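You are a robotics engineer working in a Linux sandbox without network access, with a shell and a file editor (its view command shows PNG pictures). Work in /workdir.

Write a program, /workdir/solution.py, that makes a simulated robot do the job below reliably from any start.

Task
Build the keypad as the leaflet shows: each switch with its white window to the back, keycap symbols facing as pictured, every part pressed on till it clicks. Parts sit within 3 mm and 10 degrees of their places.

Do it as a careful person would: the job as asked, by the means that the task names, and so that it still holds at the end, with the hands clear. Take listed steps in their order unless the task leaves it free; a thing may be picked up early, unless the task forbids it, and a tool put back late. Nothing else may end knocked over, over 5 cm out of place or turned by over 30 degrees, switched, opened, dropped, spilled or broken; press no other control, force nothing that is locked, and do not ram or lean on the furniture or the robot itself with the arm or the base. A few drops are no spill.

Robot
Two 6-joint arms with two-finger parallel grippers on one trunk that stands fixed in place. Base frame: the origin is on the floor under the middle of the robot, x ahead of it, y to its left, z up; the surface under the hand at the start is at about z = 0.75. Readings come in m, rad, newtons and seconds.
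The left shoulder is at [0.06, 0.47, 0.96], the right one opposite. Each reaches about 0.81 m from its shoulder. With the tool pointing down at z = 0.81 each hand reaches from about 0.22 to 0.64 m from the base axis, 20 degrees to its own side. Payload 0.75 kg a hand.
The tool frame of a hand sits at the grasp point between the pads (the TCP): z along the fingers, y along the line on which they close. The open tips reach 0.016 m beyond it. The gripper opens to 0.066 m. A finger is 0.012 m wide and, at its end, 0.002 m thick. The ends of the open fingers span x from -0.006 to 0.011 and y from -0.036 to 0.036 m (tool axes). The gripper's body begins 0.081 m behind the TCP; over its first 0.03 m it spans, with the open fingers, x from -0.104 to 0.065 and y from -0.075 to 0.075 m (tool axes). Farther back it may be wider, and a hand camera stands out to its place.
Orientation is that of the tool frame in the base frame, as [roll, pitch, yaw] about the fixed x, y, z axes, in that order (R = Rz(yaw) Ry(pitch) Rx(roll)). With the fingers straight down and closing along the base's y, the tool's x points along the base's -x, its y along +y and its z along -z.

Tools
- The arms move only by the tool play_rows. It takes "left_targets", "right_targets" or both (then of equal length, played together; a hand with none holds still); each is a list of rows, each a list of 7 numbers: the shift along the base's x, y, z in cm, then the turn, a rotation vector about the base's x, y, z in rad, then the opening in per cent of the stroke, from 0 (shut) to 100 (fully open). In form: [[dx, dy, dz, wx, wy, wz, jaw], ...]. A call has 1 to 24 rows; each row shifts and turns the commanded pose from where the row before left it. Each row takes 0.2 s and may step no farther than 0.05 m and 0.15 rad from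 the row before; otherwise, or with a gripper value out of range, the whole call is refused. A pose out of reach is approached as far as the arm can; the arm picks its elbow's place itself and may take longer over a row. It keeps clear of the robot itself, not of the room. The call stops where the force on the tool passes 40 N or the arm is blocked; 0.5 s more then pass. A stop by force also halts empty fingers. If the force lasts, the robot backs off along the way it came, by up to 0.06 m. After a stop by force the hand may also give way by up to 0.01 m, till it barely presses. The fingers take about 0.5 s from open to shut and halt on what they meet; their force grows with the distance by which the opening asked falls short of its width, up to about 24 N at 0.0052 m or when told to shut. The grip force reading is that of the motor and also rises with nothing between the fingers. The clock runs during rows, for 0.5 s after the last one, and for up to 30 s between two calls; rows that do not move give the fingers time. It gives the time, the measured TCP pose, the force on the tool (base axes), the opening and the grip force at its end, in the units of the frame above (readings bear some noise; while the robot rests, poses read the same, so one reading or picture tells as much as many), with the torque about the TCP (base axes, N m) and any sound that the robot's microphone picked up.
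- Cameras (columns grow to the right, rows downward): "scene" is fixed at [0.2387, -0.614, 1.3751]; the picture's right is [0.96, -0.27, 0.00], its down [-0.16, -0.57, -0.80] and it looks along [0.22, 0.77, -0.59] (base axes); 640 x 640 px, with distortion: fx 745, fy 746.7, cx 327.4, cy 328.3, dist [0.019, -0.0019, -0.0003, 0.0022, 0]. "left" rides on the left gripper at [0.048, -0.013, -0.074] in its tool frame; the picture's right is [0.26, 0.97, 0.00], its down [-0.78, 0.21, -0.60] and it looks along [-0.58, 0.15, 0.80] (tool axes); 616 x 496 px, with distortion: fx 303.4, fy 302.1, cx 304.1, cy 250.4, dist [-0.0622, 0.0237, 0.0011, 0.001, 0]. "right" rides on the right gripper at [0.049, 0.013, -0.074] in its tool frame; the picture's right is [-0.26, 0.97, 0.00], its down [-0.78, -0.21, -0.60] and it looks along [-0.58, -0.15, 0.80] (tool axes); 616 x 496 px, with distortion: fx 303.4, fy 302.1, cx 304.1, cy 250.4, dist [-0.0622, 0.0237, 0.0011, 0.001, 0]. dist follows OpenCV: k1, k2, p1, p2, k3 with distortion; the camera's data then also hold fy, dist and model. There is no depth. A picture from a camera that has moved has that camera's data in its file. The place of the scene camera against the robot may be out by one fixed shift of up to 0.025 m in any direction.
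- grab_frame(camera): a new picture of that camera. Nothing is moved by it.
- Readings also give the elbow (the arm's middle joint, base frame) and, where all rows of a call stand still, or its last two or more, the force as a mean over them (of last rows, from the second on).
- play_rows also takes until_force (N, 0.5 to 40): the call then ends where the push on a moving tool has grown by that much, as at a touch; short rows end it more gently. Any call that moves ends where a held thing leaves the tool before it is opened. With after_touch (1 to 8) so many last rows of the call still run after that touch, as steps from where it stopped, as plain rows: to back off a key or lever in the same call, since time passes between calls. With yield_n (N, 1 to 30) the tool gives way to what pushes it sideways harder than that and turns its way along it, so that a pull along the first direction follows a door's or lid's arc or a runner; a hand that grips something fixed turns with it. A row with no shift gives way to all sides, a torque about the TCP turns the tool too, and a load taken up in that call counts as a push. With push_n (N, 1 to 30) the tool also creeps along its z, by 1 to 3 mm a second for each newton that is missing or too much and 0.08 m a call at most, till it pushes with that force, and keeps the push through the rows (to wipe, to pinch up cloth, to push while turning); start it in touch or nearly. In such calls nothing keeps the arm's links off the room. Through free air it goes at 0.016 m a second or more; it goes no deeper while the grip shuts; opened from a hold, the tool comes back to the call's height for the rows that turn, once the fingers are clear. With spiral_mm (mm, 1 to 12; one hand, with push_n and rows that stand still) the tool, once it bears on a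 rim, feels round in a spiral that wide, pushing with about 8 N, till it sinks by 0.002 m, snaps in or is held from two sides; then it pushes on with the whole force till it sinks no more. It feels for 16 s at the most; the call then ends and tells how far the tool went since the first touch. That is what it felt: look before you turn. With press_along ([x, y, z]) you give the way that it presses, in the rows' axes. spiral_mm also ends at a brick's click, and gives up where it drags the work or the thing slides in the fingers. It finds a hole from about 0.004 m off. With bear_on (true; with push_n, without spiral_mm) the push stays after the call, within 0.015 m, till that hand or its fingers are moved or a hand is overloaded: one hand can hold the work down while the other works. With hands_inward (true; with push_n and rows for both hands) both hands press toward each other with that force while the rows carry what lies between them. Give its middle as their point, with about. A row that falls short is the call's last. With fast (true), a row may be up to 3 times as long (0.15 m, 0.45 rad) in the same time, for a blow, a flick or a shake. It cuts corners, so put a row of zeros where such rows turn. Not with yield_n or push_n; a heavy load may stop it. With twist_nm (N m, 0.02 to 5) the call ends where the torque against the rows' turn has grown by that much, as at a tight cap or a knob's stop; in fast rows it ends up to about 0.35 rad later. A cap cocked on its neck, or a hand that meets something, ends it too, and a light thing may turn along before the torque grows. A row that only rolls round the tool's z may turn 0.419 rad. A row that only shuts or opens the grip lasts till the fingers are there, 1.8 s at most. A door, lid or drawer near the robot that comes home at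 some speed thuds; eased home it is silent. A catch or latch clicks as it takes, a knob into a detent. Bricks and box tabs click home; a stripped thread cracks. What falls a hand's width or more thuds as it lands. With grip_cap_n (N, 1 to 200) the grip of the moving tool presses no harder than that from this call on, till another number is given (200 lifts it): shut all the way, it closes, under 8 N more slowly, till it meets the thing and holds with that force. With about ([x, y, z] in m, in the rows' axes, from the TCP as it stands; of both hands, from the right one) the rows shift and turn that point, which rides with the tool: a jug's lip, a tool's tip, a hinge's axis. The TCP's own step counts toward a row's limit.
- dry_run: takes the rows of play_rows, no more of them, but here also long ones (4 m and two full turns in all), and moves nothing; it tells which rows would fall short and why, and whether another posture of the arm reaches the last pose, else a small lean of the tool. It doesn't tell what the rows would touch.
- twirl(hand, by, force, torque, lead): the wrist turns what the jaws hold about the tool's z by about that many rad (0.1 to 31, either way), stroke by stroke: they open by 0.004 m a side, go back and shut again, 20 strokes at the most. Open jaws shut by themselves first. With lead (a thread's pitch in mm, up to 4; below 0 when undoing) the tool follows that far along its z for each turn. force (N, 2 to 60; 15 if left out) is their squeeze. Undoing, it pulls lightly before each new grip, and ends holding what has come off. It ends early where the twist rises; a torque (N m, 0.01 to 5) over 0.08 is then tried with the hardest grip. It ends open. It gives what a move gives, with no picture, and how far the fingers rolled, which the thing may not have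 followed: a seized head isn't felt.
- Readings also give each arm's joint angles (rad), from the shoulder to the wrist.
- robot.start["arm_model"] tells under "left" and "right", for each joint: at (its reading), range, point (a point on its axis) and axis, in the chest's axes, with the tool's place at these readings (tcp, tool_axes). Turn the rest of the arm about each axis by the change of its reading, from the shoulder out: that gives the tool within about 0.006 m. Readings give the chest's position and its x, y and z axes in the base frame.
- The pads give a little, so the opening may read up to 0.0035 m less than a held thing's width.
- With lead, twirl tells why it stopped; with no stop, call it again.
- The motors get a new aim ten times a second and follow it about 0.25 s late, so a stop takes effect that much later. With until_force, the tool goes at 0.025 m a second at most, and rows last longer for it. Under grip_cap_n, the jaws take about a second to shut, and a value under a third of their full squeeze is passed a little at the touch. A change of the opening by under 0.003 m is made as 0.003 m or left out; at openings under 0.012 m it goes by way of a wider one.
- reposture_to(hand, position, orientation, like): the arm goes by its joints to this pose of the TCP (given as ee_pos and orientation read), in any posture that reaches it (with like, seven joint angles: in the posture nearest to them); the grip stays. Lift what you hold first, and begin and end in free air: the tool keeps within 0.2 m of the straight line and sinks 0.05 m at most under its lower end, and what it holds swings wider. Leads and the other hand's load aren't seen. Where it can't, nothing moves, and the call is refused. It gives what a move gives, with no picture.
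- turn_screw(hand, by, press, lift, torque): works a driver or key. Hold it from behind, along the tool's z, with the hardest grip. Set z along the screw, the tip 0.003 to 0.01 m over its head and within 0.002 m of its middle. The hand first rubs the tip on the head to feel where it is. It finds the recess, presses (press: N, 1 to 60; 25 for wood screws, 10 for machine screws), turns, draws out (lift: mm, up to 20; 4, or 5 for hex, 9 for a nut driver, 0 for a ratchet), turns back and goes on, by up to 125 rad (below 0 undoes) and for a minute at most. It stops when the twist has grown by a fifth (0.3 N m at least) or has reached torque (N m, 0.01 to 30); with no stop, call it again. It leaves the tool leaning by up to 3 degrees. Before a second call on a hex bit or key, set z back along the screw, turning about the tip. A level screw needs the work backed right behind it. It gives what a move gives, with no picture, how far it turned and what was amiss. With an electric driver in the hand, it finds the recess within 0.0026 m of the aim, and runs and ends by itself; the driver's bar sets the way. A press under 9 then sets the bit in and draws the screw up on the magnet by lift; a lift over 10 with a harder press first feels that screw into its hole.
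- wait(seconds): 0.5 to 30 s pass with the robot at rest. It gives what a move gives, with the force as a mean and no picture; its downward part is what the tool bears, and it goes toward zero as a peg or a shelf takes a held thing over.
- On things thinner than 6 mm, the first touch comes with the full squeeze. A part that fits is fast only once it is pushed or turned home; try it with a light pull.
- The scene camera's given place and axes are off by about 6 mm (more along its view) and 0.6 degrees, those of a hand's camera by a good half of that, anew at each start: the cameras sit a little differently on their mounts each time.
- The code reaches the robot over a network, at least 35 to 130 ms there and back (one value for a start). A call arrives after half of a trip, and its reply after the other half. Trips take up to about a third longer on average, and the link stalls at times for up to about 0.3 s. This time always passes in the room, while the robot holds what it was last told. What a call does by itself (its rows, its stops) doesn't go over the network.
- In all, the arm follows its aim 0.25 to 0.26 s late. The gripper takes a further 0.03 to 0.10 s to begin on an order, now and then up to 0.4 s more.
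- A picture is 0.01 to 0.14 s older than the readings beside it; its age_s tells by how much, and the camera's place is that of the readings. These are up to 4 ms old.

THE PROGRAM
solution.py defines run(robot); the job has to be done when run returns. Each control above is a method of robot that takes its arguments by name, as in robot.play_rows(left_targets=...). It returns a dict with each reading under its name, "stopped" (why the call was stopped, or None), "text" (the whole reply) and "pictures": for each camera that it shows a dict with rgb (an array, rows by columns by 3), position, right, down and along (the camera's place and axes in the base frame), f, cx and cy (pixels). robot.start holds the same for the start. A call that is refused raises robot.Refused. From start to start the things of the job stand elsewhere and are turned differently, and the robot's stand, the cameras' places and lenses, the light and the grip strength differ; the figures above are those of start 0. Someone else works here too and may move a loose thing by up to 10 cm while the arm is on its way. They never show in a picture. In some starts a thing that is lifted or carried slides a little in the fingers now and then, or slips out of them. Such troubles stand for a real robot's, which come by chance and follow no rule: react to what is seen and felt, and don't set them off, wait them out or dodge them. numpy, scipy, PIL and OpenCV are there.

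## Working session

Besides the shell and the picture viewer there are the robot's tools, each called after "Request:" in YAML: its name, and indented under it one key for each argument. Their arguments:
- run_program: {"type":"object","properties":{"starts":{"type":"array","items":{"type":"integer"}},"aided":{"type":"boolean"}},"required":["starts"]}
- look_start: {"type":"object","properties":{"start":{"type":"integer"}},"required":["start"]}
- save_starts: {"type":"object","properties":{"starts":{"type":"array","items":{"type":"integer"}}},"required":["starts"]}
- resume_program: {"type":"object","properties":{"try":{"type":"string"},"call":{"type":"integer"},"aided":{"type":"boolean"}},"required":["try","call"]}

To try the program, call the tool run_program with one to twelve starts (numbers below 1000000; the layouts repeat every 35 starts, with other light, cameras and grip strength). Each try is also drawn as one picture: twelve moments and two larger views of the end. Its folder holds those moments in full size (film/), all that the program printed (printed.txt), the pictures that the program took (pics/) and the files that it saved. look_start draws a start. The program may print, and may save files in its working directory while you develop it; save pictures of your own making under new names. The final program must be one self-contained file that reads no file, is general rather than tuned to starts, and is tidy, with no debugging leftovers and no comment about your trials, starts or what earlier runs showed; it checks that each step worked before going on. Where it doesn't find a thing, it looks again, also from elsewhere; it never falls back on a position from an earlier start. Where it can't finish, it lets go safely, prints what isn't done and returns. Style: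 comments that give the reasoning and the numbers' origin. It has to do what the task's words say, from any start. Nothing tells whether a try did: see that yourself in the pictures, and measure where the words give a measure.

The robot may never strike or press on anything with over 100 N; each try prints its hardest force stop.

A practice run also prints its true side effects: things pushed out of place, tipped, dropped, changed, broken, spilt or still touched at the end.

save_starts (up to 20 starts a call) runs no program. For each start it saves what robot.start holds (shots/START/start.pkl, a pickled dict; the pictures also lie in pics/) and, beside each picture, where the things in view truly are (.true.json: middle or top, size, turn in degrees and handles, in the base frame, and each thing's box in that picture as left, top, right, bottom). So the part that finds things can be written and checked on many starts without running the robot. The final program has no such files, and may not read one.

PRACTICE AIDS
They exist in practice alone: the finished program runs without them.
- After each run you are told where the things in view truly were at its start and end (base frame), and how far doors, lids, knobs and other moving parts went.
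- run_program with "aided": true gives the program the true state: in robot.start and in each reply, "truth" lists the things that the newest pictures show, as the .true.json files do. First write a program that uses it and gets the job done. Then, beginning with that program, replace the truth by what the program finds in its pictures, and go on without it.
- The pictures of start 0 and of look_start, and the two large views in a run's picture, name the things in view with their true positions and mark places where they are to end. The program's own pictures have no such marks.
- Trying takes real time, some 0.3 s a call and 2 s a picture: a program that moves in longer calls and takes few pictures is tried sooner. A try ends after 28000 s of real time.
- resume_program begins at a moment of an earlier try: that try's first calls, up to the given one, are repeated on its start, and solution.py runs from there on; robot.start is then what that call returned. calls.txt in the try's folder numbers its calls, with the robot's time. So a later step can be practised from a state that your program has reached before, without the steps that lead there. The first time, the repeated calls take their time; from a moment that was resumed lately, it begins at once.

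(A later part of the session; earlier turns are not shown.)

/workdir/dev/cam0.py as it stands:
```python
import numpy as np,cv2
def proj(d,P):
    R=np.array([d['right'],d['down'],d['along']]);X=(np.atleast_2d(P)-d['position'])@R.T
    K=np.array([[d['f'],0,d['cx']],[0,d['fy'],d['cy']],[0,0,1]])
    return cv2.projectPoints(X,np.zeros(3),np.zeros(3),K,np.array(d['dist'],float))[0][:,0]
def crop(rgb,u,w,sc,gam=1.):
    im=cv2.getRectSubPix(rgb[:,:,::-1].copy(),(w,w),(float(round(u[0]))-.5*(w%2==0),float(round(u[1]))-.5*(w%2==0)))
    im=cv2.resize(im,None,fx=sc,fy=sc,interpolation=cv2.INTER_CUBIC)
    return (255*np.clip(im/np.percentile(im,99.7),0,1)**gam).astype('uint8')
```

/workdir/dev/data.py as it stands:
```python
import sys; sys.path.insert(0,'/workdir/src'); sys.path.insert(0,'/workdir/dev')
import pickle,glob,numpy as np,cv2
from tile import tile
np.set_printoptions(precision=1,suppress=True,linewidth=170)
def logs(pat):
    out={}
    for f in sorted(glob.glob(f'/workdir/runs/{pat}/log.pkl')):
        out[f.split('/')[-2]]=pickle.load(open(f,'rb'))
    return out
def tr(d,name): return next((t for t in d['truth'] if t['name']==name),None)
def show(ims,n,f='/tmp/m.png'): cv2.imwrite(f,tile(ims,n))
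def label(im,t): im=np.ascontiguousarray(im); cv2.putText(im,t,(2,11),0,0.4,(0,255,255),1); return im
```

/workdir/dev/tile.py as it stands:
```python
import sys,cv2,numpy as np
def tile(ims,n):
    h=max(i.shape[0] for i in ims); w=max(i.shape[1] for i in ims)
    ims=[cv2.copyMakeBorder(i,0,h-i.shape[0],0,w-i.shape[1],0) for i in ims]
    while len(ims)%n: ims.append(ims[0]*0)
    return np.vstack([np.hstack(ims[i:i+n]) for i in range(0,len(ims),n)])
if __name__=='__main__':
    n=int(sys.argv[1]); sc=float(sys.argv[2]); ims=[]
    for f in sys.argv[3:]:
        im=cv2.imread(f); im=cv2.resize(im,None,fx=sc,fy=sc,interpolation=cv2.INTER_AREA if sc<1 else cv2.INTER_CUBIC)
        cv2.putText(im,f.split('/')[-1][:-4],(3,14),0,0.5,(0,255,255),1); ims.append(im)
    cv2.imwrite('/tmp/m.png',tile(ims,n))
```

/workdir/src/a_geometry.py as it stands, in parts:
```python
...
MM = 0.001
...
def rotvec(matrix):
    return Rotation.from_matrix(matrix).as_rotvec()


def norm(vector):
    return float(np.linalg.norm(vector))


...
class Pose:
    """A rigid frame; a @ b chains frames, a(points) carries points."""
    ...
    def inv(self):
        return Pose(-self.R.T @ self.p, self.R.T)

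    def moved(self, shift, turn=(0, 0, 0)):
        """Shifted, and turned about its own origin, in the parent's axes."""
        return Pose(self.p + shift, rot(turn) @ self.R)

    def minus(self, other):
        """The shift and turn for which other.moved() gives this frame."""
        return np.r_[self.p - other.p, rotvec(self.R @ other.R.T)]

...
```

View /tmp/m.png

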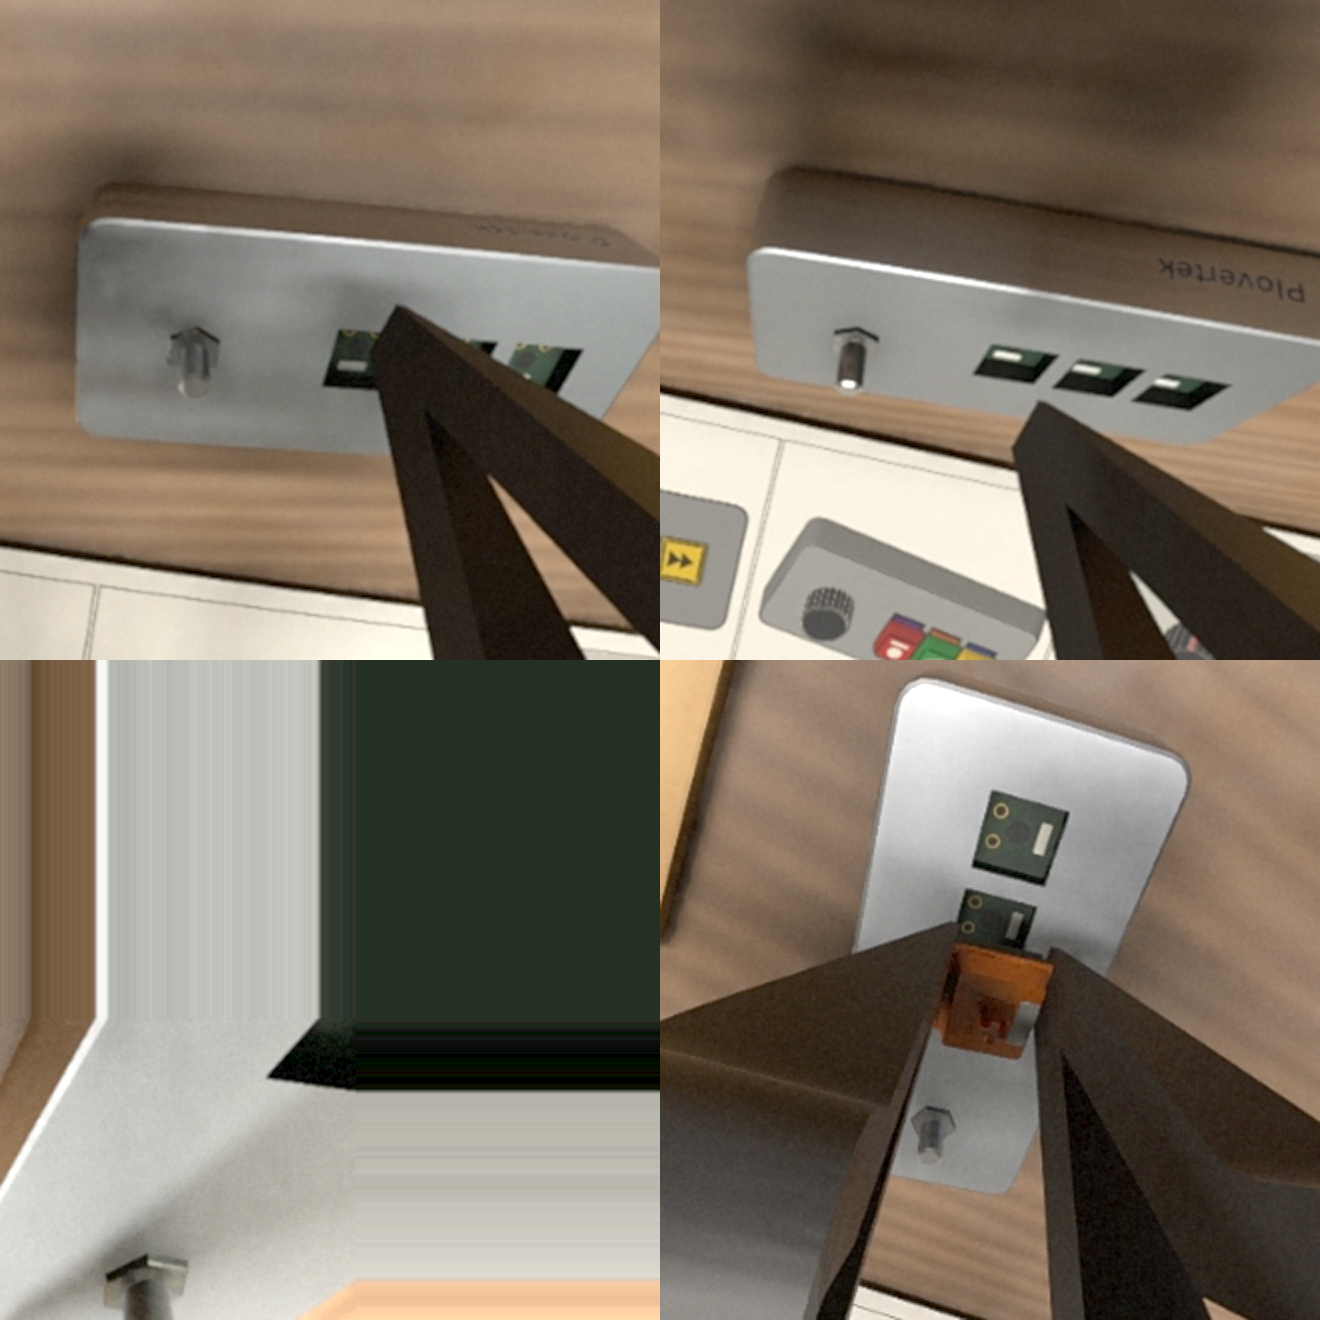

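```bash
cd /workdir && cat > /tmp/a.py <<'E'
import sys; sys.path.insert(0,'/workdir/dev')
from data import *
from cam0 import *
L=logs('011_start9')['011_start9']
ims=[]
for cam in ('left','right'):
  for lo,hi in ((.06,.07),(.03,.04)):
    S=[d['rgb'] for d in L if d['cam']==cam and lo<d['width']<hi]
    m=np.mean(S,0)[:,:,::-1]
    ims.append((255*(m/m.max())**.55).astype('uint8'))
show(ims,2)
E
python /tmp/a.py; ls runs/004_start10/pics | head -40; cat runs/004_start10/solution.py | head -40
```

```text
000_left.json
000_left.png
000_right.json
000_right.png
000_scene.json
000_scene.png
002_left.json
002_left.png
004_left.json
004_left.png
006_left.json
006_left.png
009_left.json
009_left.png
011_left.json
011_left.png
014_left.json
014_left.png
016_left.json
016_left.png
import numpy as np, os, pickle, time
from scipy.spatial.transform import Rotation as Rot
def run(robot):
    print(os.getcwd(), os.listdir('.'), os.path.exists('/workdir/dev'))
    s=robot.start
    print(s['truth'] if 'truth' in s else None)
    log=[]
    cmd=np.array(s['left_ee_pos']); cR=Rot.from_euler('xyz',s['left_orientation'])
    R0=Rot.from_euler('xyz',[np.pi,0,np.pi])
    def go(p,R,jaw=100,**k):
        nonlocal cmd,cR
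        d=np.array(p)-cmd; w=(R*cR.inv()).as_rotvec()
        n=int(max(1,np.ceil(np.linalg.norm(d)/0.03),np.ceil(np.linalg.norm(w)/0.12)))
        t=time.time()
        r=robot.play_rows(left_targets=[list(d*100/n)+list(w/n)+[jaw]]*n,**k)
        cmd=np.array(p,float);cR=R
        m=Rot.from_euler('xyz',r['left_orientation'])
        print('go',np.round(p,4),'err mm',np.round((np.array(r['left_ee_pos'])-cmd)*1000,1),'deg',np.round(np.degrees((m*cR.inv()).as_rotvec()),2),r['left_force'],r['stopped'],'t',r['t'],list(r['pictures']),round(time.time()-t,2))
        return r
    def pic():
        t=time.time()
        r=robot.grab_frame(camera='left'); log.append(r); print('pic',round(time.time()-t,2)); return r
    r=go([0.42,0.08,0.90],R0); print(r['text']); print(list(r))
    r=pic(); print(r['text']); print(list(r))
    go([0.40,0.116,0.80],R0,50); pic()
    go([0.40,0.116,0.785],R0,50); pic()
    go([0.388,0.042,0.80],R0,50); pic()
    go([0.388,0.042,0.78],R0,50); pic()
    go([0.388,0.042,0.83],R0,50)
    go([0.45,0.06,0.83],R0,50); pic()
    go([0.45,0.06,0.80],R0,0); pic()
    go([0.45,0.06,0.83],R0,0)
    p=np.array([0.40,0.16,0.83]); go(p,R0,0)
    for ax in range(3):
        for sg in (1,1,1,1,1,1,-1,-1,-1,-1,-1,-1):
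            p[ax]+=sg*0.001; go(p,R0,0)
    pickle.dump(log,open('log.pkl','wb'))
numpy/_core/fromnumeric.py:3860: RuntimeWarning: Mean of empty slice.
  return _methods._mean(a, axis=axis, dtype=dtype,
numpy/_core/_methods.py:144: RuntimeWarning: invalid value encountered in scalar divide
  ret = ret.dtype.type(ret / rcount)
Traceback (most recent call last):
  File "/tmp/a.py", line 9, in <module>
    m=np.mean(S,0)[:,:,::-1]
      ~~~~~~~~~~~~^^^^^^^^^^
IndexError: invalid index to scalar variable.
```

View /tmp/m.png

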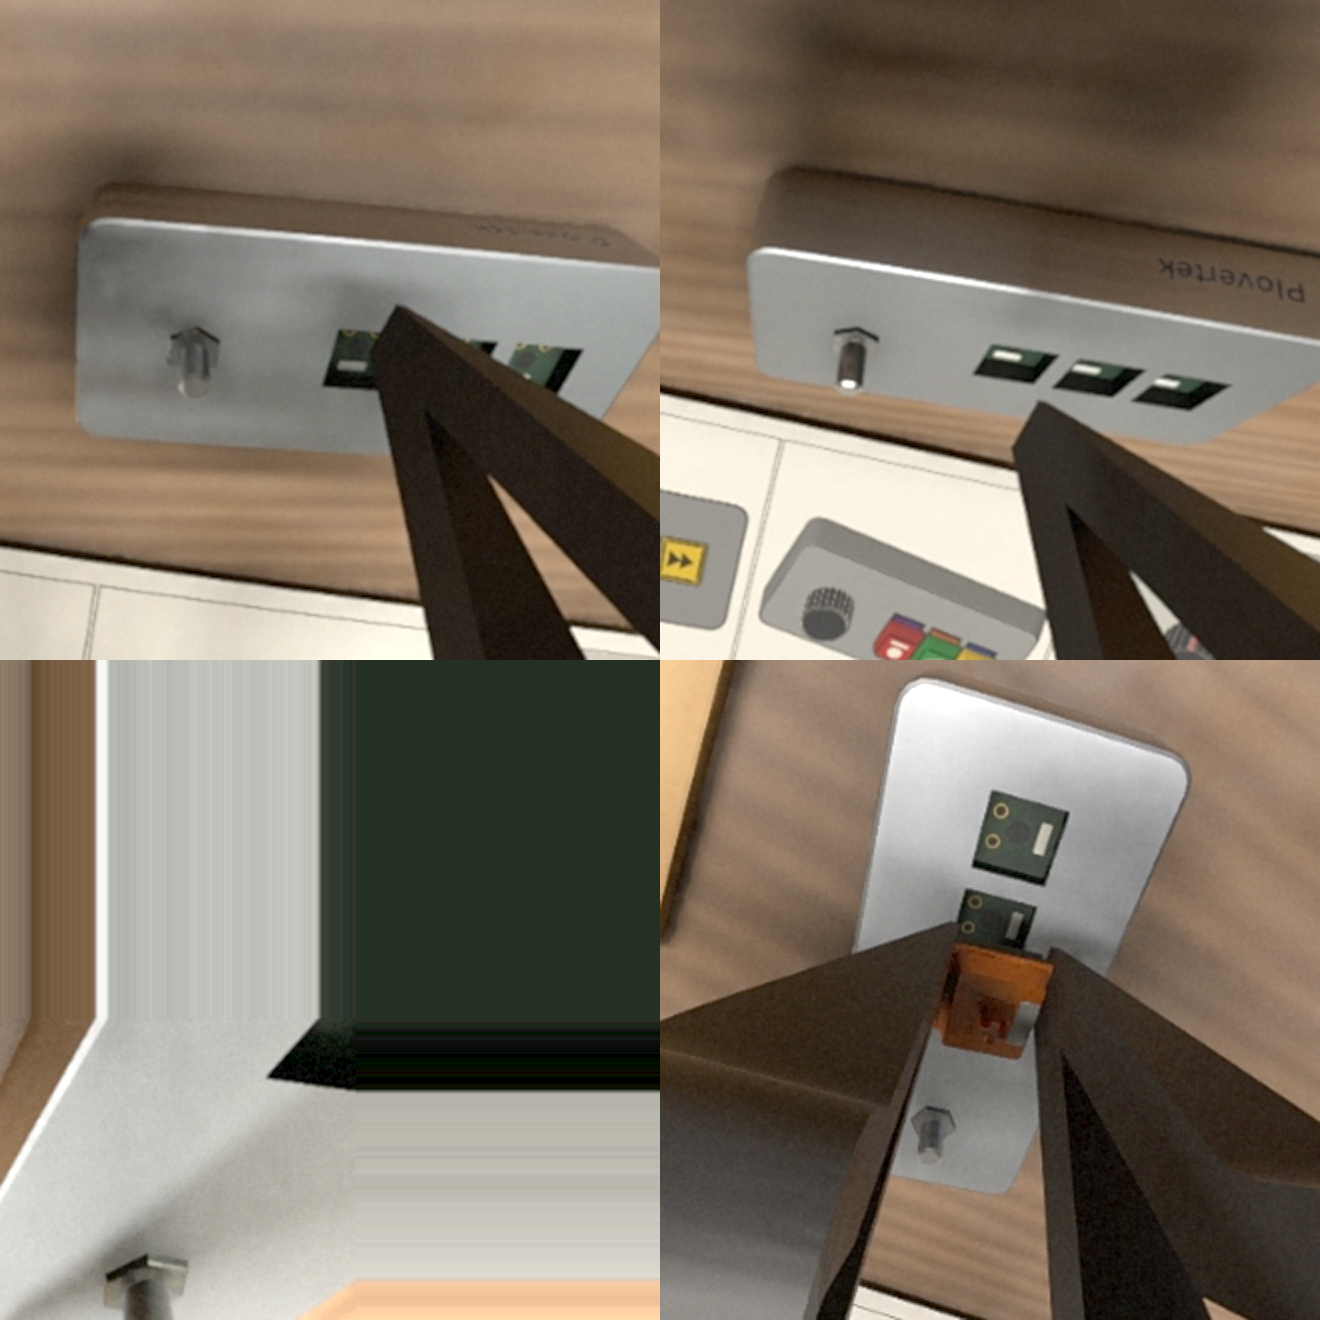

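```bash
cd /workdir && cat > /tmp/a.py <<'E'
import sys; sys.path.insert(0,'/workdir/dev')
from data import *
from cam0 import *
L=logs('011_start25')['011_start25']
ims=[]
for cam in ('left','right'):
  for lo,hi in ((.06,.07),(.03,.04)):
    S=[d['rgb'] for d in L if d['cam']==cam and lo<d['width']<hi]
    print(len(S))
    m=np.mean(S,0)[:,:,::-1]
    ims.append((255*(m/m.max())**.55).astype('uint8'))
show(ims,2)
E
python /tmp/a.py
```

```text
2
2
7
5
```

View /tmp/m.png

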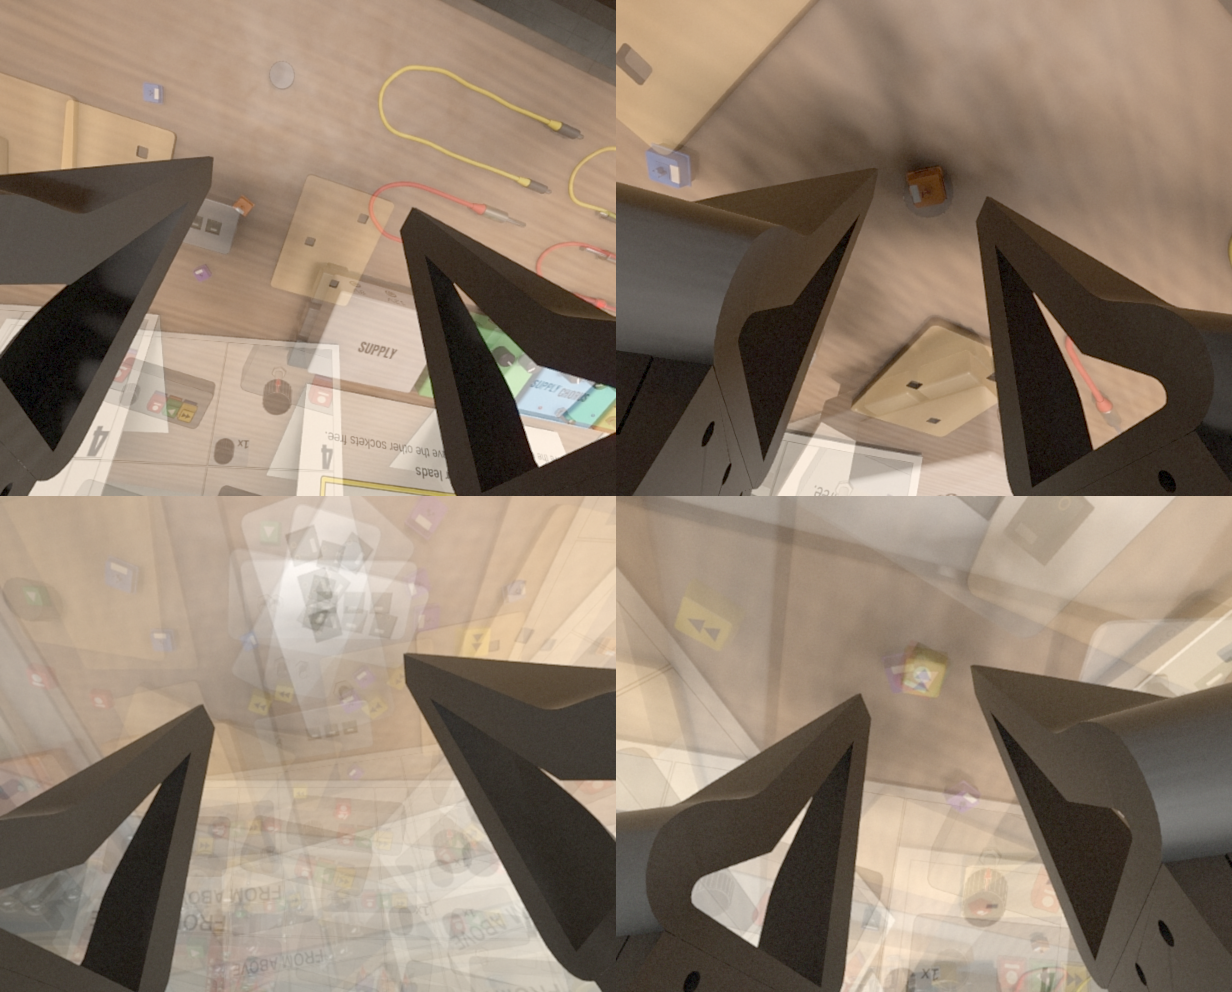

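```bash
cd /workdir && cat > src/c_shapes.py <<'E'
from a_geometry import *  #DEV
# ------------------------------------------------------------------ shapes

# What a surface looks like.
NOTHING, BODY, WHITE, DARK, METAL, MIRROR, FINGER = range(7)


def ring(width, depth, z, radius=0.0, x=0.0, y=0.0, steps=2):
    """Corners, anticlockwise, of a level rectangle with rounded corners (mm)."""
    corners = []
    for k, (sx, sy) in enumerate([(1, 1), (-1, 1), (-1, -1), (1, -1)]):
        for a in (k + np.linspace(0, 1, steps + 1 if radius else 1)) * np.pi / 2:
            corners.append([x + sx * (width / 2 - radius) + radius * np.cos(a),
                            y + sy * (depth / 2 - radius) + radius * np.sin(a), z])
    return np.array(corners)


def disc(diameter, z, x=0.0, y=0.0, sides=20):
    a = np.arange(sides) * 2 * np.pi / sides
    return np.c_[x + diameter / 2 * np.cos(a), y + diameter / 2 * np.sin(a), np.full(sides, z)]


class Shape:
    """Convex blocks stacked along z, with flat marks on them. Faces that share a
    label form one smooth surface and show no edge between them."""

    def __init__(self):
        self.points = np.zeros((0, 3))
        self.faces, self.labels, self.spans = [], [], []
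        self.normals, self.anchors = np.zeros((0, 3)), np.zeros((0, 3))
        self.looks = [NOTHING]

    def label(self, look):
        self.looks.append(look)
        return len(self.looks) - 1

    def face(self, corners, label, span):
        corners = np.asarray(corners) * MM
        normal = np.cross(corners, np.roll(corners, -1, 0)).sum(0)
        self.faces.append(len(self.points) + np.arange(len(corners)))
        self.points = np.vstack([self.points, corners])
        self.normals = np.vstack([self.normals, normal / norm(normal)])
        self.anchors = np.vstack([self.anchors, corners[0]])
        self.labels.append(label)
        self.spans.append(span)

    def block(self, low, high, look, top=None, plain=False):
        span = (low[0][2] * MM, high[0][2] * MM)
        side = self.label(look)
        for i in range(len(low)):
            self.face([low[i - 1], low[i], high[i], high[i - 1]], side, span)
        self.face(low[::-1], side if plain else self.label(look), span)
        self.face(high, side if plain else self.label(look if top is None else top), span)
        return self

    def mark(self, corners, look):
        """A mark on the block added last."""
        self.face(corners, self.label(look), self.spans[-1])
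        return self

    def facing(self, eye):
        """The faces seen from eye (own axes), farthest block first."""
        spans = np.array(self.spans)
        gap = np.maximum(spans[:, 0] - eye[2], eye[2] - spans[:, 1])
        front = np.einsum("ij,ij->i", self.normals, eye - self.anchors) > 0
        return [i for i in np.argsort(-gap, kind="stable") if front[i]]
E
cat > src/d_vision.py <<'E'
from c_shapes import *  #DEV
# ---------------------------------------------------------------- pictures

HIDDEN = 255


class View:
    """One picture, with the camera's lens and its place."""

    def __init__(self, picture):
        self.rgb = picture["rgb"]
        self.image = cv2.GaussianBlur(self.rgb.astype(np.float32), (0, 0), 0.6)
        self.size = np.array(self.rgb.shape[1::-1])
        self.focal = np.array([picture["f"], picture["fy"]])
        self.centre = np.array([picture["cx"], picture["cy"]])
        self.dist = np.array(picture["dist"], float)
        axes = np.array([picture["right"], picture["down"], picture["along"]]).T
        self.pose = Pose(picture["position"], Rotation.from_matrix(axes).as_matrix())
        self.covers = []

    def project(self, points):
        local = (np.asarray(points) - self.pose.p) @ self.pose.R
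        x, y = np.moveaxis(local[..., :2] / np.maximum(local[..., 2:], 1e-3), -1, 0)
        k1, k2, p1, p2 = self.dist[:4]
        # The lens formula holds only within the picture, where r2 stays under 2.5.
        r2 = np.minimum(x * x + y * y, 2.5)
        gain = 1 + r2 * (k1 + k2 * r2) + 2 * np.clip(p1 * y + p2 * x, -0.02, 0.02)
        return np.stack([x * gain + p2 * r2, y * gain + p1 * r2], -1) * self.focal + self.centre

    def rays(self, pixels):
        flat = ((np.asarray(pixels, float) - self.centre) / self.focal).reshape(-1, 1, 2)
        flat = cv2.undistortPoints(flat, np.eye(3), self.dist)[:, 0]
        rays = np.c_[flat, np.ones(len(flat))] @ self.pose.R.T
        return rays / np.linalg.norm(rays, axis=1, keepdims=True)

    def on_level(self, pixel, z):
        ray = self.rays(pixel)[0]
        return self.pose.p + ray * (z - self.pose.p[2]) / min(ray[2], -0.05)

    def sample(self, pixels):
        pixels = pixels.astype(np.float32)
        return cv2.remap(self.image, pixels[..., 0], pixels[..., 1], cv2.INTER_CUBIC,
                         borderMode=cv2.BORDER_REPLICATE)

    def inside(self, pixels, margin=3):
        return np.all((pixels >= margin) & (pixels < self.size - margin), -1)


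def paint(canvas, corners, value):
    cv2.fillPoly(canvas, [np.round(np.clip(corners, -2e4, 2e4) * 16).astype(np.int32)],
                 value, shift=4)


def draw(view, items, origin, size, zoom=1):
    """Surface labels of items, a list of (shape, pose), in a window of the view;
    also their looks, and the faces drawn as (item, face, label)."""
    canvas = np.zeros((size[1] * zoom, size[0] * zoom), np.uint8)
    looks, drawn = [NOTHING], []
    for n, (shape, pose) in enumerate(items):
        corners = (view.project(pose(shape.points)) - origin + 0.5) * zoom - 0.5
        for i in shape.facing(pose.inv()(view.pose.p)):
            label = shape.labels[i] + len(looks) - 1
            paint(canvas, corners[shape.faces[i]], label)
            drawn.append((n, i, label))
        looks += shape.looks[1:]
    return canvas, np.array(looks), drawn


def window(view, items, margin):
    pixels = view.project(np.vstack([pose(shape.points) for shape, pose in items]))
    low = np.clip(pixels.min(0) - margin, 0, view.size - 2).astype(int)
    high = np.clip(pixels.max(0) + margin, low + 2, view.size).astype(int)
    return low, high - low


class Outline:
    """Points along the edges of items that the view should show, every 2 pixels."""

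    def __init__(self, view, items, covers):
        origin, size = window(view, items, 6)
        zoom = 3 if size.max() < 200 else 2
        canvas, looks, drawn = draw(view, items, origin, size, zoom)
        for cover in covers:
            corners = (cover - origin + 0.5) * zoom - 0.5
            paint(canvas, corners, HIDDEN)
            cv2.polylines(canvas, [corners.astype(np.int32)], True, HIDDEN, 3 * zoom)
        first = np.cumsum([0] + [len(shape.points) for shape, _ in items])
        corners = np.vstack([pose(shape.points) for shape, pose in items])
        faces = [items[n][0].faces[i] + first[n] for n, i, _ in drawn]
        a, b = np.concatenate(faces), np.concatenate([np.roll(f, -1) for f in faces])
        label = np.repeat([d[2] for d in drawn], [len(f) for f in faces])
        pixels = view.project(corners)
        count = np.clip(np.linalg.norm(pixels[a] - pixels[b], axis=1) / 2, 1, 200).astype(int)
        edge = np.repeat(np.arange(len(a)), count)
        share = (np.arange(len(edge)) - (np.cumsum(count) - count)[edge] + 0.5) / count[edge]
        along = (corners[b] - corners[a])[edge]
        points = corners[a][edge] + share[:, None] * along
        at = view.project(points)
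        step = view.project(points + 0.01 * along) - at
        normals = step[:, ::-1] * [-1, 1] / np.maximum(np.hypot(*step.T), 1e-9)[:, None]

        def labels(offset):
            spot = ((at + offset * normals - origin + 0.5) * zoom).astype(int)
            spot = np.clip(spot, 0, size * zoom - 1)
            return canvas[spot[:, 1], spot[:, 0]]

        inner, outer = labels(-0.8), labels(0.8)
        keep = view.inside(at) & (inner == label[edge]) & (outer < inner)
        self.points, self.normals, self.edge = points[keep], normals[keep], edge[keep]
        self.inner, self.outer = looks[inner[keep]], looks[outer[keep]]
        self.ends = (a[edge][keep], b[edge][keep], share[keep])  #DEV


def edge_offsets(view, pixels, normals, edge, reach):
    """How far along its normal the likeliest edge lies from each pixel, and a
    weight from 0 to 1 for how clear that edge is."""
    steps = np.arange(-np.ceil(2 * reach) - 1.5, np.ceil(2 * reach) + 2, 0.5)
    profile = view.sample(pixels[:, None] + steps[None, :, None] * normals[:, None])
    slope = profile[:, 2:] - profile[:, :-2]
    # Grain averages out along an edge.
    total, count = slope.copy(), np.ones(len(edge))
    for k in (1, 2):
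        same = edge[k:] == edge[:-k]
        total[k:] += slope[:-k] * same[:, None, None]
        total[:-k] += slope[k:] * same[:, None, None]
        count[k:] += same
        count[:-k] += same
    strength = np.linalg.norm(total, axis=2) / count[:, None]
    left, mid, right = strength[:, :-2], strength[:, 1:-1], strength[:, 2:]
    offset = steps[2:-2] + 0.25 * (left - right) / np.minimum(left - 2 * mid + right, -1e-6)
    floor = 1.5 + 3.0 / np.sqrt(count)
    clear = mid ** 2 / (mid ** 2 + floor[:, None] ** 2 * 2)
    merit = ((mid >= left) & (mid > right)) * clear * mid ** 0.5 \
        * np.exp(-0.5 * (steps[2:-2] / reach) ** 2)
    rows, best = np.arange(len(edge)), merit.argmax(1)
    found = merit[rows, best] > 0
    return np.where(found, offset[rows, best], 0), clear[rows, best] * found


def slopes(view, points, normals, pivot):
    """Pixels moved along the normals per shift of the points and turn about pivot."""
    local = (points - view.pose.p) @ view.pose.R
    n = normals * view.focal / local[:, 2:]
    shift = np.c_[n, -(n * local[:, :2]).sum(1) / local[:, 2]] @ view.pose.R.T
    return np.c_[shift, np.cross(points - pivot, shift)]


def fit(view, parts, pose, spread, prior=None, reaches=(3, 2, 1.2, 0.8), covers=None):
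    """Move a rigid group, a list of (shape, pose in the group), onto the picture's
    edges. spread (m and rad, base axes) is how far it may lie from prior. Gives
    the pose and the share of its outline that was found."""
    prior = prior or pose
    stiff = np.diag(1 / np.asarray(spread, float) ** 2)
    score = 0.0
    for reach in reaches:
        line = Outline(view, [(shape, pose @ place) for shape, place in parts],
                       view.covers if covers is None else covers)
        if len(line.points) < 12:
            return pose, 0.0
        own = pose.inv()(line.points)
        trust = np.where((line.inner == MIRROR) | (line.outer == MIRROR), 0.3, 1.0)
        for _ in range(2):
            pixels = view.project(pose(own))
            offset, clear = edge_offsets(view, pixels, line.normals, line.edge, reach)
            J = slopes(view, pose(own), line.normals, pose.p)
            step = np.zeros(6)
            for _ in range(4):
                miss = offset - J @ step
                # Neighbouring points err alike, so each counts as good to a pixel only.
                weight = trust * clear / (1 + (miss / (0.5 * reach)) ** 2) ** 2
                step = np.linalg.solve((J.T * weight) @ J + stiff,
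                                       J.T @ (weight * offset) + stiff @ prior.minus(pose))
            pose = pose.moved(step[:3], step[3:])
        score = np.average(clear * np.exp(-0.5 * (miss / 0.6) ** 2), weights=trust)
    fit.last = (line, pixels + offset[:, None] * line.normals, weight, J, stiff)  #DEV
    return pose, float(score)
E
cat > dev/models.py <<'E'
from d_vision import *
def case(p):
    s=Shape(); top=0
    s.block(ring(p['L'],p['W'],-p['H'],p['r'],steps=4),ring(p['L'],p['W'],-p['cz'],p['r'],steps=4),MIRROR,plain=True)
    s.block(ring(p['L'],p['W'],-p['cz'],p['r'],steps=4),ring(p['L']-2*p['c'],p['W']-2*p['c'],0,p['r']-p['c'],steps=4),MIRROR,top=METAL)
    for k in range(3): s.mark(ring(p['hole'],p['hole'],0,x=p['hx']+(k-1)*p['pitch'],y=p['hy']),DARK)
    s.block(disc(p['nut'],0,p['sx'],sides=6),disc(p['nut'],p['nz'],p['sx'],sides=6),MIRROR,top=METAL)
    s.block(disc(p['sd'],p['nz'],p['sx'],sides=12),disc(p['sd'],p['sz'],p['sx'],sides=12),MIRROR,top=METAL)
    return s
CASE=dict(L=120,W=54,H=22,r=6,c=.8,cz=.8,hole=14,hx=-19,hy=0,pitch=19,nut=12,nz=2,sx=36,sd=6,sz=12)
def switch(p):
    s=Shape()
    s.block(disc(p['pd'],-9,sides=8),disc(p['pd'],p['z0'],sides=8),DARK,plain=True)
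    s.block(ring(p['w0'],p['w0'],p['z0']),ring(p['w1'],p['w1'],p['z1']),DARK,plain=True)
    s.block(ring(p['fw'],p['fw'],p['z1']),ring(p['fw'],p['fw'],p['z2']),BODY)
    s.block(ring(p['w2'],p['w2'],p['z2'],p['r'],steps=1),ring(p['w3'],p['w3'],p['z3'],p['r'],steps=1),BODY)
    s.mark(ring(p['ww'],p['wd'],p['wz'],y=p['wy']),WHITE)
    s.block(ring(p['sw'],p['sw'],p['z3']),ring(p['sw'],p['sw'],9),BODY,plain=True)
    return s
SWITCH=dict(pd=4,z0=-6,w0=13,w1=13.8,z1=-1,fw=15.6,z2=0,w2=14.4,w3=12.4,z3=5.4,r=.8,ww=7.6,wd=3,wz=5.5,wy=4.6,sw=4)
def cap(p,colour):
    s=Shape(); z=p['h']-5
    s.block(ring(18,18,-5,p['r0']),ring(p['w'],p['w'],z,p['r1']),BODY)
    if colour=='red':
        s.mark(disc(p['dot'],z,y=p['doty'],sides=16),WHITE); s.mark(ring(p['bw'],p['bd'],z,y=p['by']),WHITE)
    if colour=='green':
        s.mark([(p['gx1'],0,z),(p['gx0'],p['gy'],z),(p['gx0'],-p['gy'],z)],WHITE)
    if colour=='yellow':
        s.mark([(p['y0'],0,z),(p['y1'],-p['yy'],z),(p['y1'],p['yy'],z)],DARK)
        s.mark([(p['y2'],0,z),(p['y3'],-p['yy'],z),(p['y3'],p['yy'],z)],DARK)
    s.mark(ring(p['so'],p['so'],-5)[::-1],DARK)
    return s
CAP=dict(h=10,r0=1.5,w=14.5,r1=1.5,dot=6.6,doty=1.6,bw=9,bd=2,by=-3.8,gx1=4.5,gx0=-3.5,gy=4.5,y0=-5,y1=0,y2=0,y3=5,yy=3.2,so=4.5)
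def knob(p):
    s=Shape()
    s.block(disc(p['d0'],-7.5,sides=24),disc(p['d1'],p['z'],sides=24),DARK)
    return s
KNOB=dict(d0=21.4,d1=21.4,z=7.5)
E
cat >> dev/data.py <<'E'
from d_vision import *
def overlay(view,items,zoom=3,half=None,gam=.7,covers=None,pts=None):
    o,s=window(view,items,10)
    if half: o=(o+s//2-half); s=np.array([2*half,2*half])
    M=np.array([[zoom,0,(0.5-o[0])*zoom-.5],[0,zoom,(0.5-o[1])*zoom-.5]],float)
    im=cv2.warpAffine(view.rgb[:,:,::-1].copy(),M,tuple(int(v) for v in s*zoom),flags=cv2.INTER_CUBIC)
    im=(255*np.clip(im/max(np.percentile(im,99.7),1),0,1)**gam).astype('uint8')
    line=Outline(view,items,view.covers if covers is None else covers)
    for u in (view.project(line.points)-o+.5)*zoom-.5:
        cv2.circle(im,(int(u[0]*16),int(u[1]*16)),9 if zoom<4 else 14,(255,255,0),-1,cv2.LINE_AA,4)
    return im
E
cat > /tmp/a.py <<'E'
import sys; sys.path.insert(0,'/workdir/dev')
from data import *
from models import *
L=logs('011_start25')['011_start25']
for d in L:
    if d['cam']=='scene': continue
    v=View(d); T=Pose(*d['read']).inv()@v.pose
    print(d['cam'],round(d['width']*1000,1),T.p*1000,T.R.T.ravel()*1000,d['f'],d['cx'],d['cy'],d['age_s'])
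    
E
python /tmp/a.py | cut -c1-200 | sed -n '1,2p;5,7p'
```

```text
left 66.0 [ 47.3 -12.9 -74.3] [ 257.1  966.4   -0.9 -775.4  205.8 -597.  -576.7  154.2  802.3] 303.4 304.1 250.4 0.025
left 66.0 [ 47.8 -12.8 -74. ] [ 258.2  966.1    1.4 -774.6  207.9 -597.3 -577.4  153.2  802. ] 303.4 304.1 250.4 0.03
right 66.0 [ 48.4  13.  -74.8] [-256.1  966.7   -1.5 -774.7 -206.1 -597.7 -578.1 -151.9  801.7] 303.4 304.1 250.4 0.03
right 66.0 [ 48.6  12.8 -74.1] [-257.   966.4   -4.5 -773.8 -208.5 -598.2 -579.  -150.3  801.4] 303.4 304.1 250.4 0.049
right 66.0 [ 48.6  13.1 -74.4] [-255.   966.9   -0.3 -775.3 -204.6 -597.5 -577.8 -152.1  801.9] 303.4 304.1 250.4 0.032
```

```bash
cd /workdir && cat > /tmp/a.py <<'E'
import sys; sys.path.insert(0,'/workdir/dev')
from data import *
from models import *
L=logs('011_start25')['011_start25']
d=L[1]; print(d['position'],d['right'],d['read'][0])
ims=[]
for w in (66,36):
  S=[d for d in L if d['cam']=='right' and abs(d['width']*1000-w)<3]; print([d['width'] for d in S])
  m=np.mean([d['rgb'] for d in S],0)[:,:,::-1]
  m=(255*np.clip(m/160,0,1)**.55).astype('uint8')
  c=cv2.resize(m[140:280,150:470],None,fx=4,fy=4,interpolation=cv2.INTER_CUBIC); ims.append(c)
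show(ims,1)
E
python /tmp/a.py
```

```text
[0.4 0.2 1.1] [-0.2  1.   0.1] [0.4 0.3 1. ]
[0.066, 0.066, 0.066, 0.066, 0.066, 0.066, 0.066]
[0.0359, 0.0359, 0.0359, 0.0359, 0.0359]
```

View /tmp/m.png

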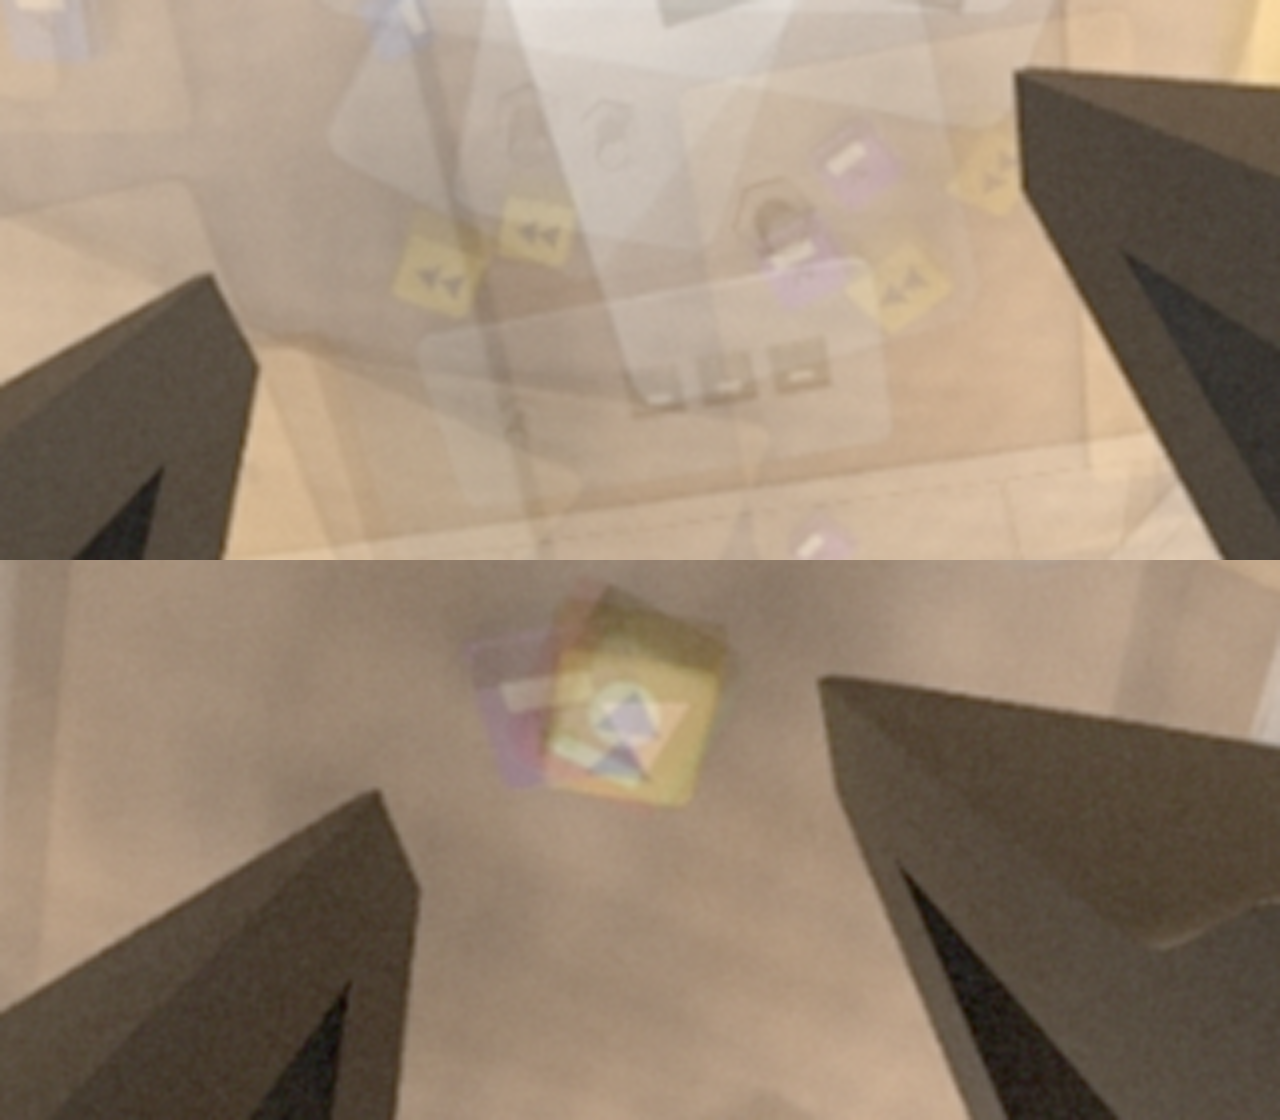

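```bash
cd /workdir && cat >> dev/models.py <<'E'
def fingers(p,width):
    out=[]
    for sg in (1,-1):
        def r(xa,xb,t,z,y0=0):
            ya,yb=sorted([sg*(width*500+p['gap']+y0),sg*(width*500+p['gap']+t)])
            return ring(xb-xa,yb-ya,z,x=(xa+xb)/2,y=(ya+yb)/2)
        out.append((Shape().block(r(-p['bm'],p['bp'],p['T'],-15,p['y0']),r(-p['am'],p['ap'],p['t'],16),FINGER,plain=True),Pose()))
    return out
FING=dict(gap=0,am=4,ap=4,t=1.2,bm=11,bp=11,T=10,y0=0)
def mount(side):
    s=1 if side=='left' else -1
    R=np.array([[.2565*s,.9665,0],[-.7755,.206*s,-.597],[-.577,.153*s,.802]]).T
    return Pose([.048,-.013*s,-.074],Rotation.from_matrix(R).as_matrix())
E
cat > dev/bundle.py <<'E'
from data import *
def bundle(obs,P,free,rounds=4,reaches=(1.5,1,.8),sig=3.,verbose=True,minscore=.3):
    """obs: dicts view,build(P)->parts,pose,spread,prior,covers"""
    P=dict(P)
    for it in range(rounds):
        A=np.eye(len(free))/sig**2; b=np.zeros(len(free)); sc=[]; rs=[]
        for o in obs:
            parts=o['build'](P); v=o['view']
            o['pose'],o['score']=fit(v,parts,o['pose'],o['spread'],o.get('prior'),reaches,o.get('covers'))
            sc.append(o['score'])
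            if o['score']<minscore: continue
            line,target,w,J,stiff=fit.last; a,bb,t=line.ends
            def res(Q):
                C=np.vstack([(o['pose']@pl)(s.points) for s,pl in o['build'](Q)])
                return ((target-v.project(C[a]+t[:,None]*(C[bb]-C[a])))*line.normals).sum(1)
            r=res(P); K=np.array([(r-res({**P,k:P[k]+.05}))/.05 for k in free]).T
            rs.append(np.sqrt(np.average(r**2,weights=w)))
            H=np.linalg.inv((J.T*w)@J+stiff); KJ=(K.T*w)@J
            g=J.T@(w*r)+(stiff@o['prior'].minus(o['pose']) if o.get('prior') else 0)
            A+=(K.T*w)@K-KJ@H@KJ.T; b+=K.T@(w*r)-KJ@H@g
        d=np.linalg.solve(A,b)
        for k,x in zip(free,d): P[k]=round(float(P[k]+x),3)
        if verbose: print(f'score {np.median(sc):.2f} n {len(rs)}/{len(sc)} rms {np.median(rs):.2f}',' '.join(f'{k}={P[k]:.2f}' for k in free))
    if verbose: print('sd',' '.join(f'{k}={x:.2f}' for k,x in zip(free,np.sqrt(np.diag(np.linalg.inv(A))))))
    return P
E
cat > /tmp/a.py <<'E'
import sys; sys.path.insert(0,'/workdir/dev')
from data import *
from models import *
L=logs('011_start25')['011_start25']
d=[d for d in L if d['cam']=='right'][0]; print(repr(d['position'].tolist() if hasattr(d['position'],'tolist') else d['position']),list(d['right']))
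v=View(d); v.pose=mount('right')
for w,pts in ((66,[(-1,212,273),(-1,260,368),(-1,222,558),(1,1015,72),(1,1023,190),(1,1228,558)]),(36,[(-1,378,790-560),(-1,420,888-560),(-1,393,558),(1,818,120),(1,838,790-560),(1,970,558)])):
    for s,x,y in pts:
        r=v.rays([150+(x+.5)/4-.5,140+(y+.5)/4-.5])[0]; print(w,(v.pose.p+r*(s*w/2000-v.pose.p[1])/r[1])*1000, (v.pose.p+r*(.016-v.pose.p[2])/r[2])*1000)
E
python /tmp/a.py
```

```text
[0.3561, -0.247, 1.06] [np.float64(0.242), np.float64(0.9663), np.float64(-0.0884)]
66 [  9.1 -33.   16.7] [  9.4 -32.7  16. ]
66 [ -0.7 -33.   16.4] [ -0.5 -32.8  16. ]
66 [ -5.2 -33.   -4.1] [-20.5 -46.2  16. ]
66 [11.5 33.  11.6] [ 9.7 34.  16. ]
66 [ 1.7 33.  12. ] [-0.4 33.9 16. ]
66 [ -1.   33.  -27.4] [-46.5  51.6  16. ]
36 [  9.  -18.   17.2] [  9.5 -17.6  16. ]
36 [ -1.  -18.   17.4] [ -0.3 -17.5  16. ]
36 [ -5.1 -18.   -8.4] [-24.8 -29.5  16. ]
36 [15.2 18.   2.9] [ 9.6 18.9 16. ]
36 [ 7.  18.   2.5] [-0.2 18.9 16. ]
36 [ 14.7  18.  -39.8] [-39.7  26.2  16. ]
```

```bash
cd /workdir && cat > /tmp/a.py <<'E'
import sys; sys.path.insert(0,'/workdir/dev')
from bundle import *
from models import *
obs=[]
P=dict(FING,am=5,ap=5,bm=9,bp=9,T=12)
for s,L in logs('011_*').items():
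  for cam in ('left','right'):
    for w in (66,36):
      S=[d for d in L if d['cam']==cam and abs(d['width']*1000-w)<3]
      if len(S)<2: continue
      d=dict(S[0]); d['rgb']=np.mean([x['rgb'] for x in S],0); v=View(d); v.pose=mount(cam)
      wd=np.mean([x['width'] for x in S])
      # hide the cut end of the model
      o=dict(view=v,build=lambda P,wd=wd:fingers(P,wd),prior=Pose([.002,0,0]),spread=[.004]*3+[.006]*3,tag=(s[4:],cam,w))
      o['covers']=[v.project(np.array([[x,sg*(wd/2+y),z] for x,y,z in [(.02,.02,-.009),(.02,-.003,-.009),(-.02,-.003,-.009),(-.02,-.003,-.03),(.02,.04,-.03)]])) for sg in (1,-1)]
      o['covers']=[cv2.convexHull(c.astype('f'))[:,0] for c in o['covers']]
      best=max((fit(v,o['build'](P),Pose([x,y,0]),o['spread'],o['prior'],(8,5,3,2,1),o['covers']) for x in (-.002,.002,.006) for y in (-.003,.003)),key=lambda r:r[1])
      o['pose']=best[0]; obs.append(o)
P=bundle(obs,P,['gap','ap','t','bm','bp','T'],rounds=6,reaches=(3,1.5,1),minscore=.1)
for o in obs: print(o['tag'],o['pose'].p*1000,rotvec(o['pose'].R)/DEG,round(o['score'],2))
show([overlay(o['view'],[(s,o['pose']) for s,_ in o['build'](P)],2,160,covers=o['covers'])[100:500] for o in obs[:4]],2)
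pickle.dump([(o['tag'],o['pose']) for o in obs],open('/tmp/fing.pkl','wb'))
E
python /tmp/a.py
```

```text
score 0.70 n 44/44 rms 0.18 gap=0.03 ap=5.06 t=1.32 bm=9.10 bp=8.69 T=13.48
score 0.71 n 44/44 rms 0.18 gap=0.06 ap=5.11 t=1.46 bm=9.20 bp=8.79 T=14.83
score 0.76 n 44/44 rms 0.19 gap=-0.01 ap=5.10 t=1.55 bm=9.28 bp=9.52 T=15.51
score 0.80 n 44/44 rms 0.19 gap=-0.05 ap=5.07 t=1.54 bm=9.27 bp=10.63 T=15.37
score 0.85 n 44/44 rms 0.16 gap=-0.11 ap=5.05 t=1.48 bm=9.31 bp=11.45 T=14.35
score 0.87 n 44/44 rms 0.14 gap=-0.15 ap=5.05 t=1.46 bm=9.39 bp=11.63 T=13.91
sd gap=0.19 ap=0.08 t=0.13 bm=0.20 bp=0.44 T=1.58
('start11', 'left', 66) [2.  1.6 1.8] [-0.2 -0.   0.2] 0.76
('start11', 'left', 36) [2.4 1.3 0.6] [-0. -0. -0.] 0.95
('start11', 'right', 66) [ 1.6 -1.7  8.6] [-0.  -0.   0.2] 0.75
('start11', 'right', 36) [ 3.  -0.7  5.2] [-0.1 -0.   0.1] 0.92
('start18', 'left', 66) [1.7 2.  2.1] [-0.2  0.   0.2] 0.75
('start18', 'left', 36) [1.8 1.9 1.6] [ 0.  0. -0.] 0.93
('start18', 'right', 66) [ 0.4 -1.9  0.4] [ 0.2 -0.  -0.2] 0.78
('start18', 'right', 36) [ 0.6 -1.8 -0.3] [0. 0. 0.] 0.98
('start21', 'left', 66) [-0.2 -1.1  3.4] [-0.1 -0.  -0.1] 0.82
('start21', 'left', 36) [ 0.1 -1.1  2.7] [ 0.1 -0.  -0. ] 0.95
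('start21', 'right', 66) [ 4.2  1.6 -0.8] [-0.   0.   0.1] 0.54
('start21', 'right', 36) [ 4.7  2.5 -1.6] [ 0.1  0.  -0. ] 0.95
('start22', 'left', 66) [ 2.  -1.3 -2.1] [ 0.  -0.  -0.2] 0.85
('start22', 'left', 36) [ 1.3 -0.5 -0.4] [ 0. -0. -0.] 0.97
('start22', 'right', 66) [ 2.5 -2.8  3.5] [ 0.2 -0.  -0.2] 0.72
('start22', 'right', 36) [ 3.2 -2.3  1.5] [-0.  0.  0.] 0.93
('start25', 'left', 66) [ 5.6  1.3 -0.2] [-0.2  0.   0. ] 0.84
('start25', 'left', 36) [ 5.8  1.2 -0.8] [-0.1  0.   0.1] 0.93
('start25', 'right', 66) [ 5.   0.7 -1. ] [ 0.1  0.  -0.1] 0.81
('start25', 'right', 36) [ 4.8  0.6 -0.7] [ 0.1  0.  -0. ] 0.94
('start27', 'left', 66) [ 2.8 -2.4  2.4] [ 0.1  0.  -0.3] 0.8
('start27', 'left', 36) [ 2.3 -1.9  3.7] [ 0.1 -0.  -0.1] 0.96
('start27', 'right', 66) [ 0.9 -1.1  0.2] [ 0.1 -0.  -0.1] 0.78
('start27', 'right', 36) [ 0.6 -1.4  0.8] [-0. -0.  0.] 0.84
('start32', 'left', 66) [-1.  -2.2  3. ] [-0.1 -0.   0.1] 0.83
('start32', 'left', 36) [-1.  -2.1  2.7] [ 0.2 -0.1 -0.1] 0.95
('start32', 'right', 66) [ 4.2  1.2 -1.8] [ 0.1  0.  -0.1] 0.8
('start32', 'right', 36) [ 4.2  1.2 -1.8] [ 0.1  0.  -0. ] 0.97
('start34', 'left', 66) [-1.2 -2.2  5.1] [-0.1  0.   0.1] 0.82
('start34', 'left', 36) [-0.6 -2.3  3.7] [ 0.2 -0.1 -0.1] 0.94
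('start35', 'left', 66) [ 1.5 -5.4  0.5] [-0.1 -0.   0. ] 0.82
('start35', 'left', 36) [-0.1 -3.9  3.7] [ 0.3 -0.1 -0.1] 0.94
('start35', 'right', 66) [11.1  1.1 -4.5] [ 0.  0. -0.] 0.89
('start35', 'right', 36) [11.1  1.1 -4.5] [ 0.1 -0.  -0.1] 0.96
('start36', 'left', 66) [ 1.2  1.8 -3.3] [-0.2 -0.   0.2] 0.85
('start36', 'left', 36) [ 0.7  2.1 -2.6] [-0.  0.  0.] 0.98
('start36', 'right', 66) [ 5.2  1.3 -2.8] [-0.   0.   0.1] 0.81
('start36', 'right', 36) [ 4.4  0.7 -0.9] [ 0. -0. -0.] 0.96
('start8', 'left', 66) [ 4.6 -3.   1.8] [-0.  -0.  -0.1] 0.62
('start8', 'left', 36) [ 3.5 -1.4  4.7] [ 0.1 -0.   0. ] 0.9
('start8', 'right', 66) [ 1.3  0.3 -0.8] [ 0.1  0.  -0. ] 0.84
('start8', 'right', 36) [ 1.  -0.  -0.1] [0. 0. 0.] 0.96
('start9', 'left', 66) [ 7.6 -1.1 -6.3] [-0.1  0.   0. ] 0.84
('start9', 'left', 36) [ 6.3 -0.1 -3.5] [-0.1  0.   0. ] 0.94
```

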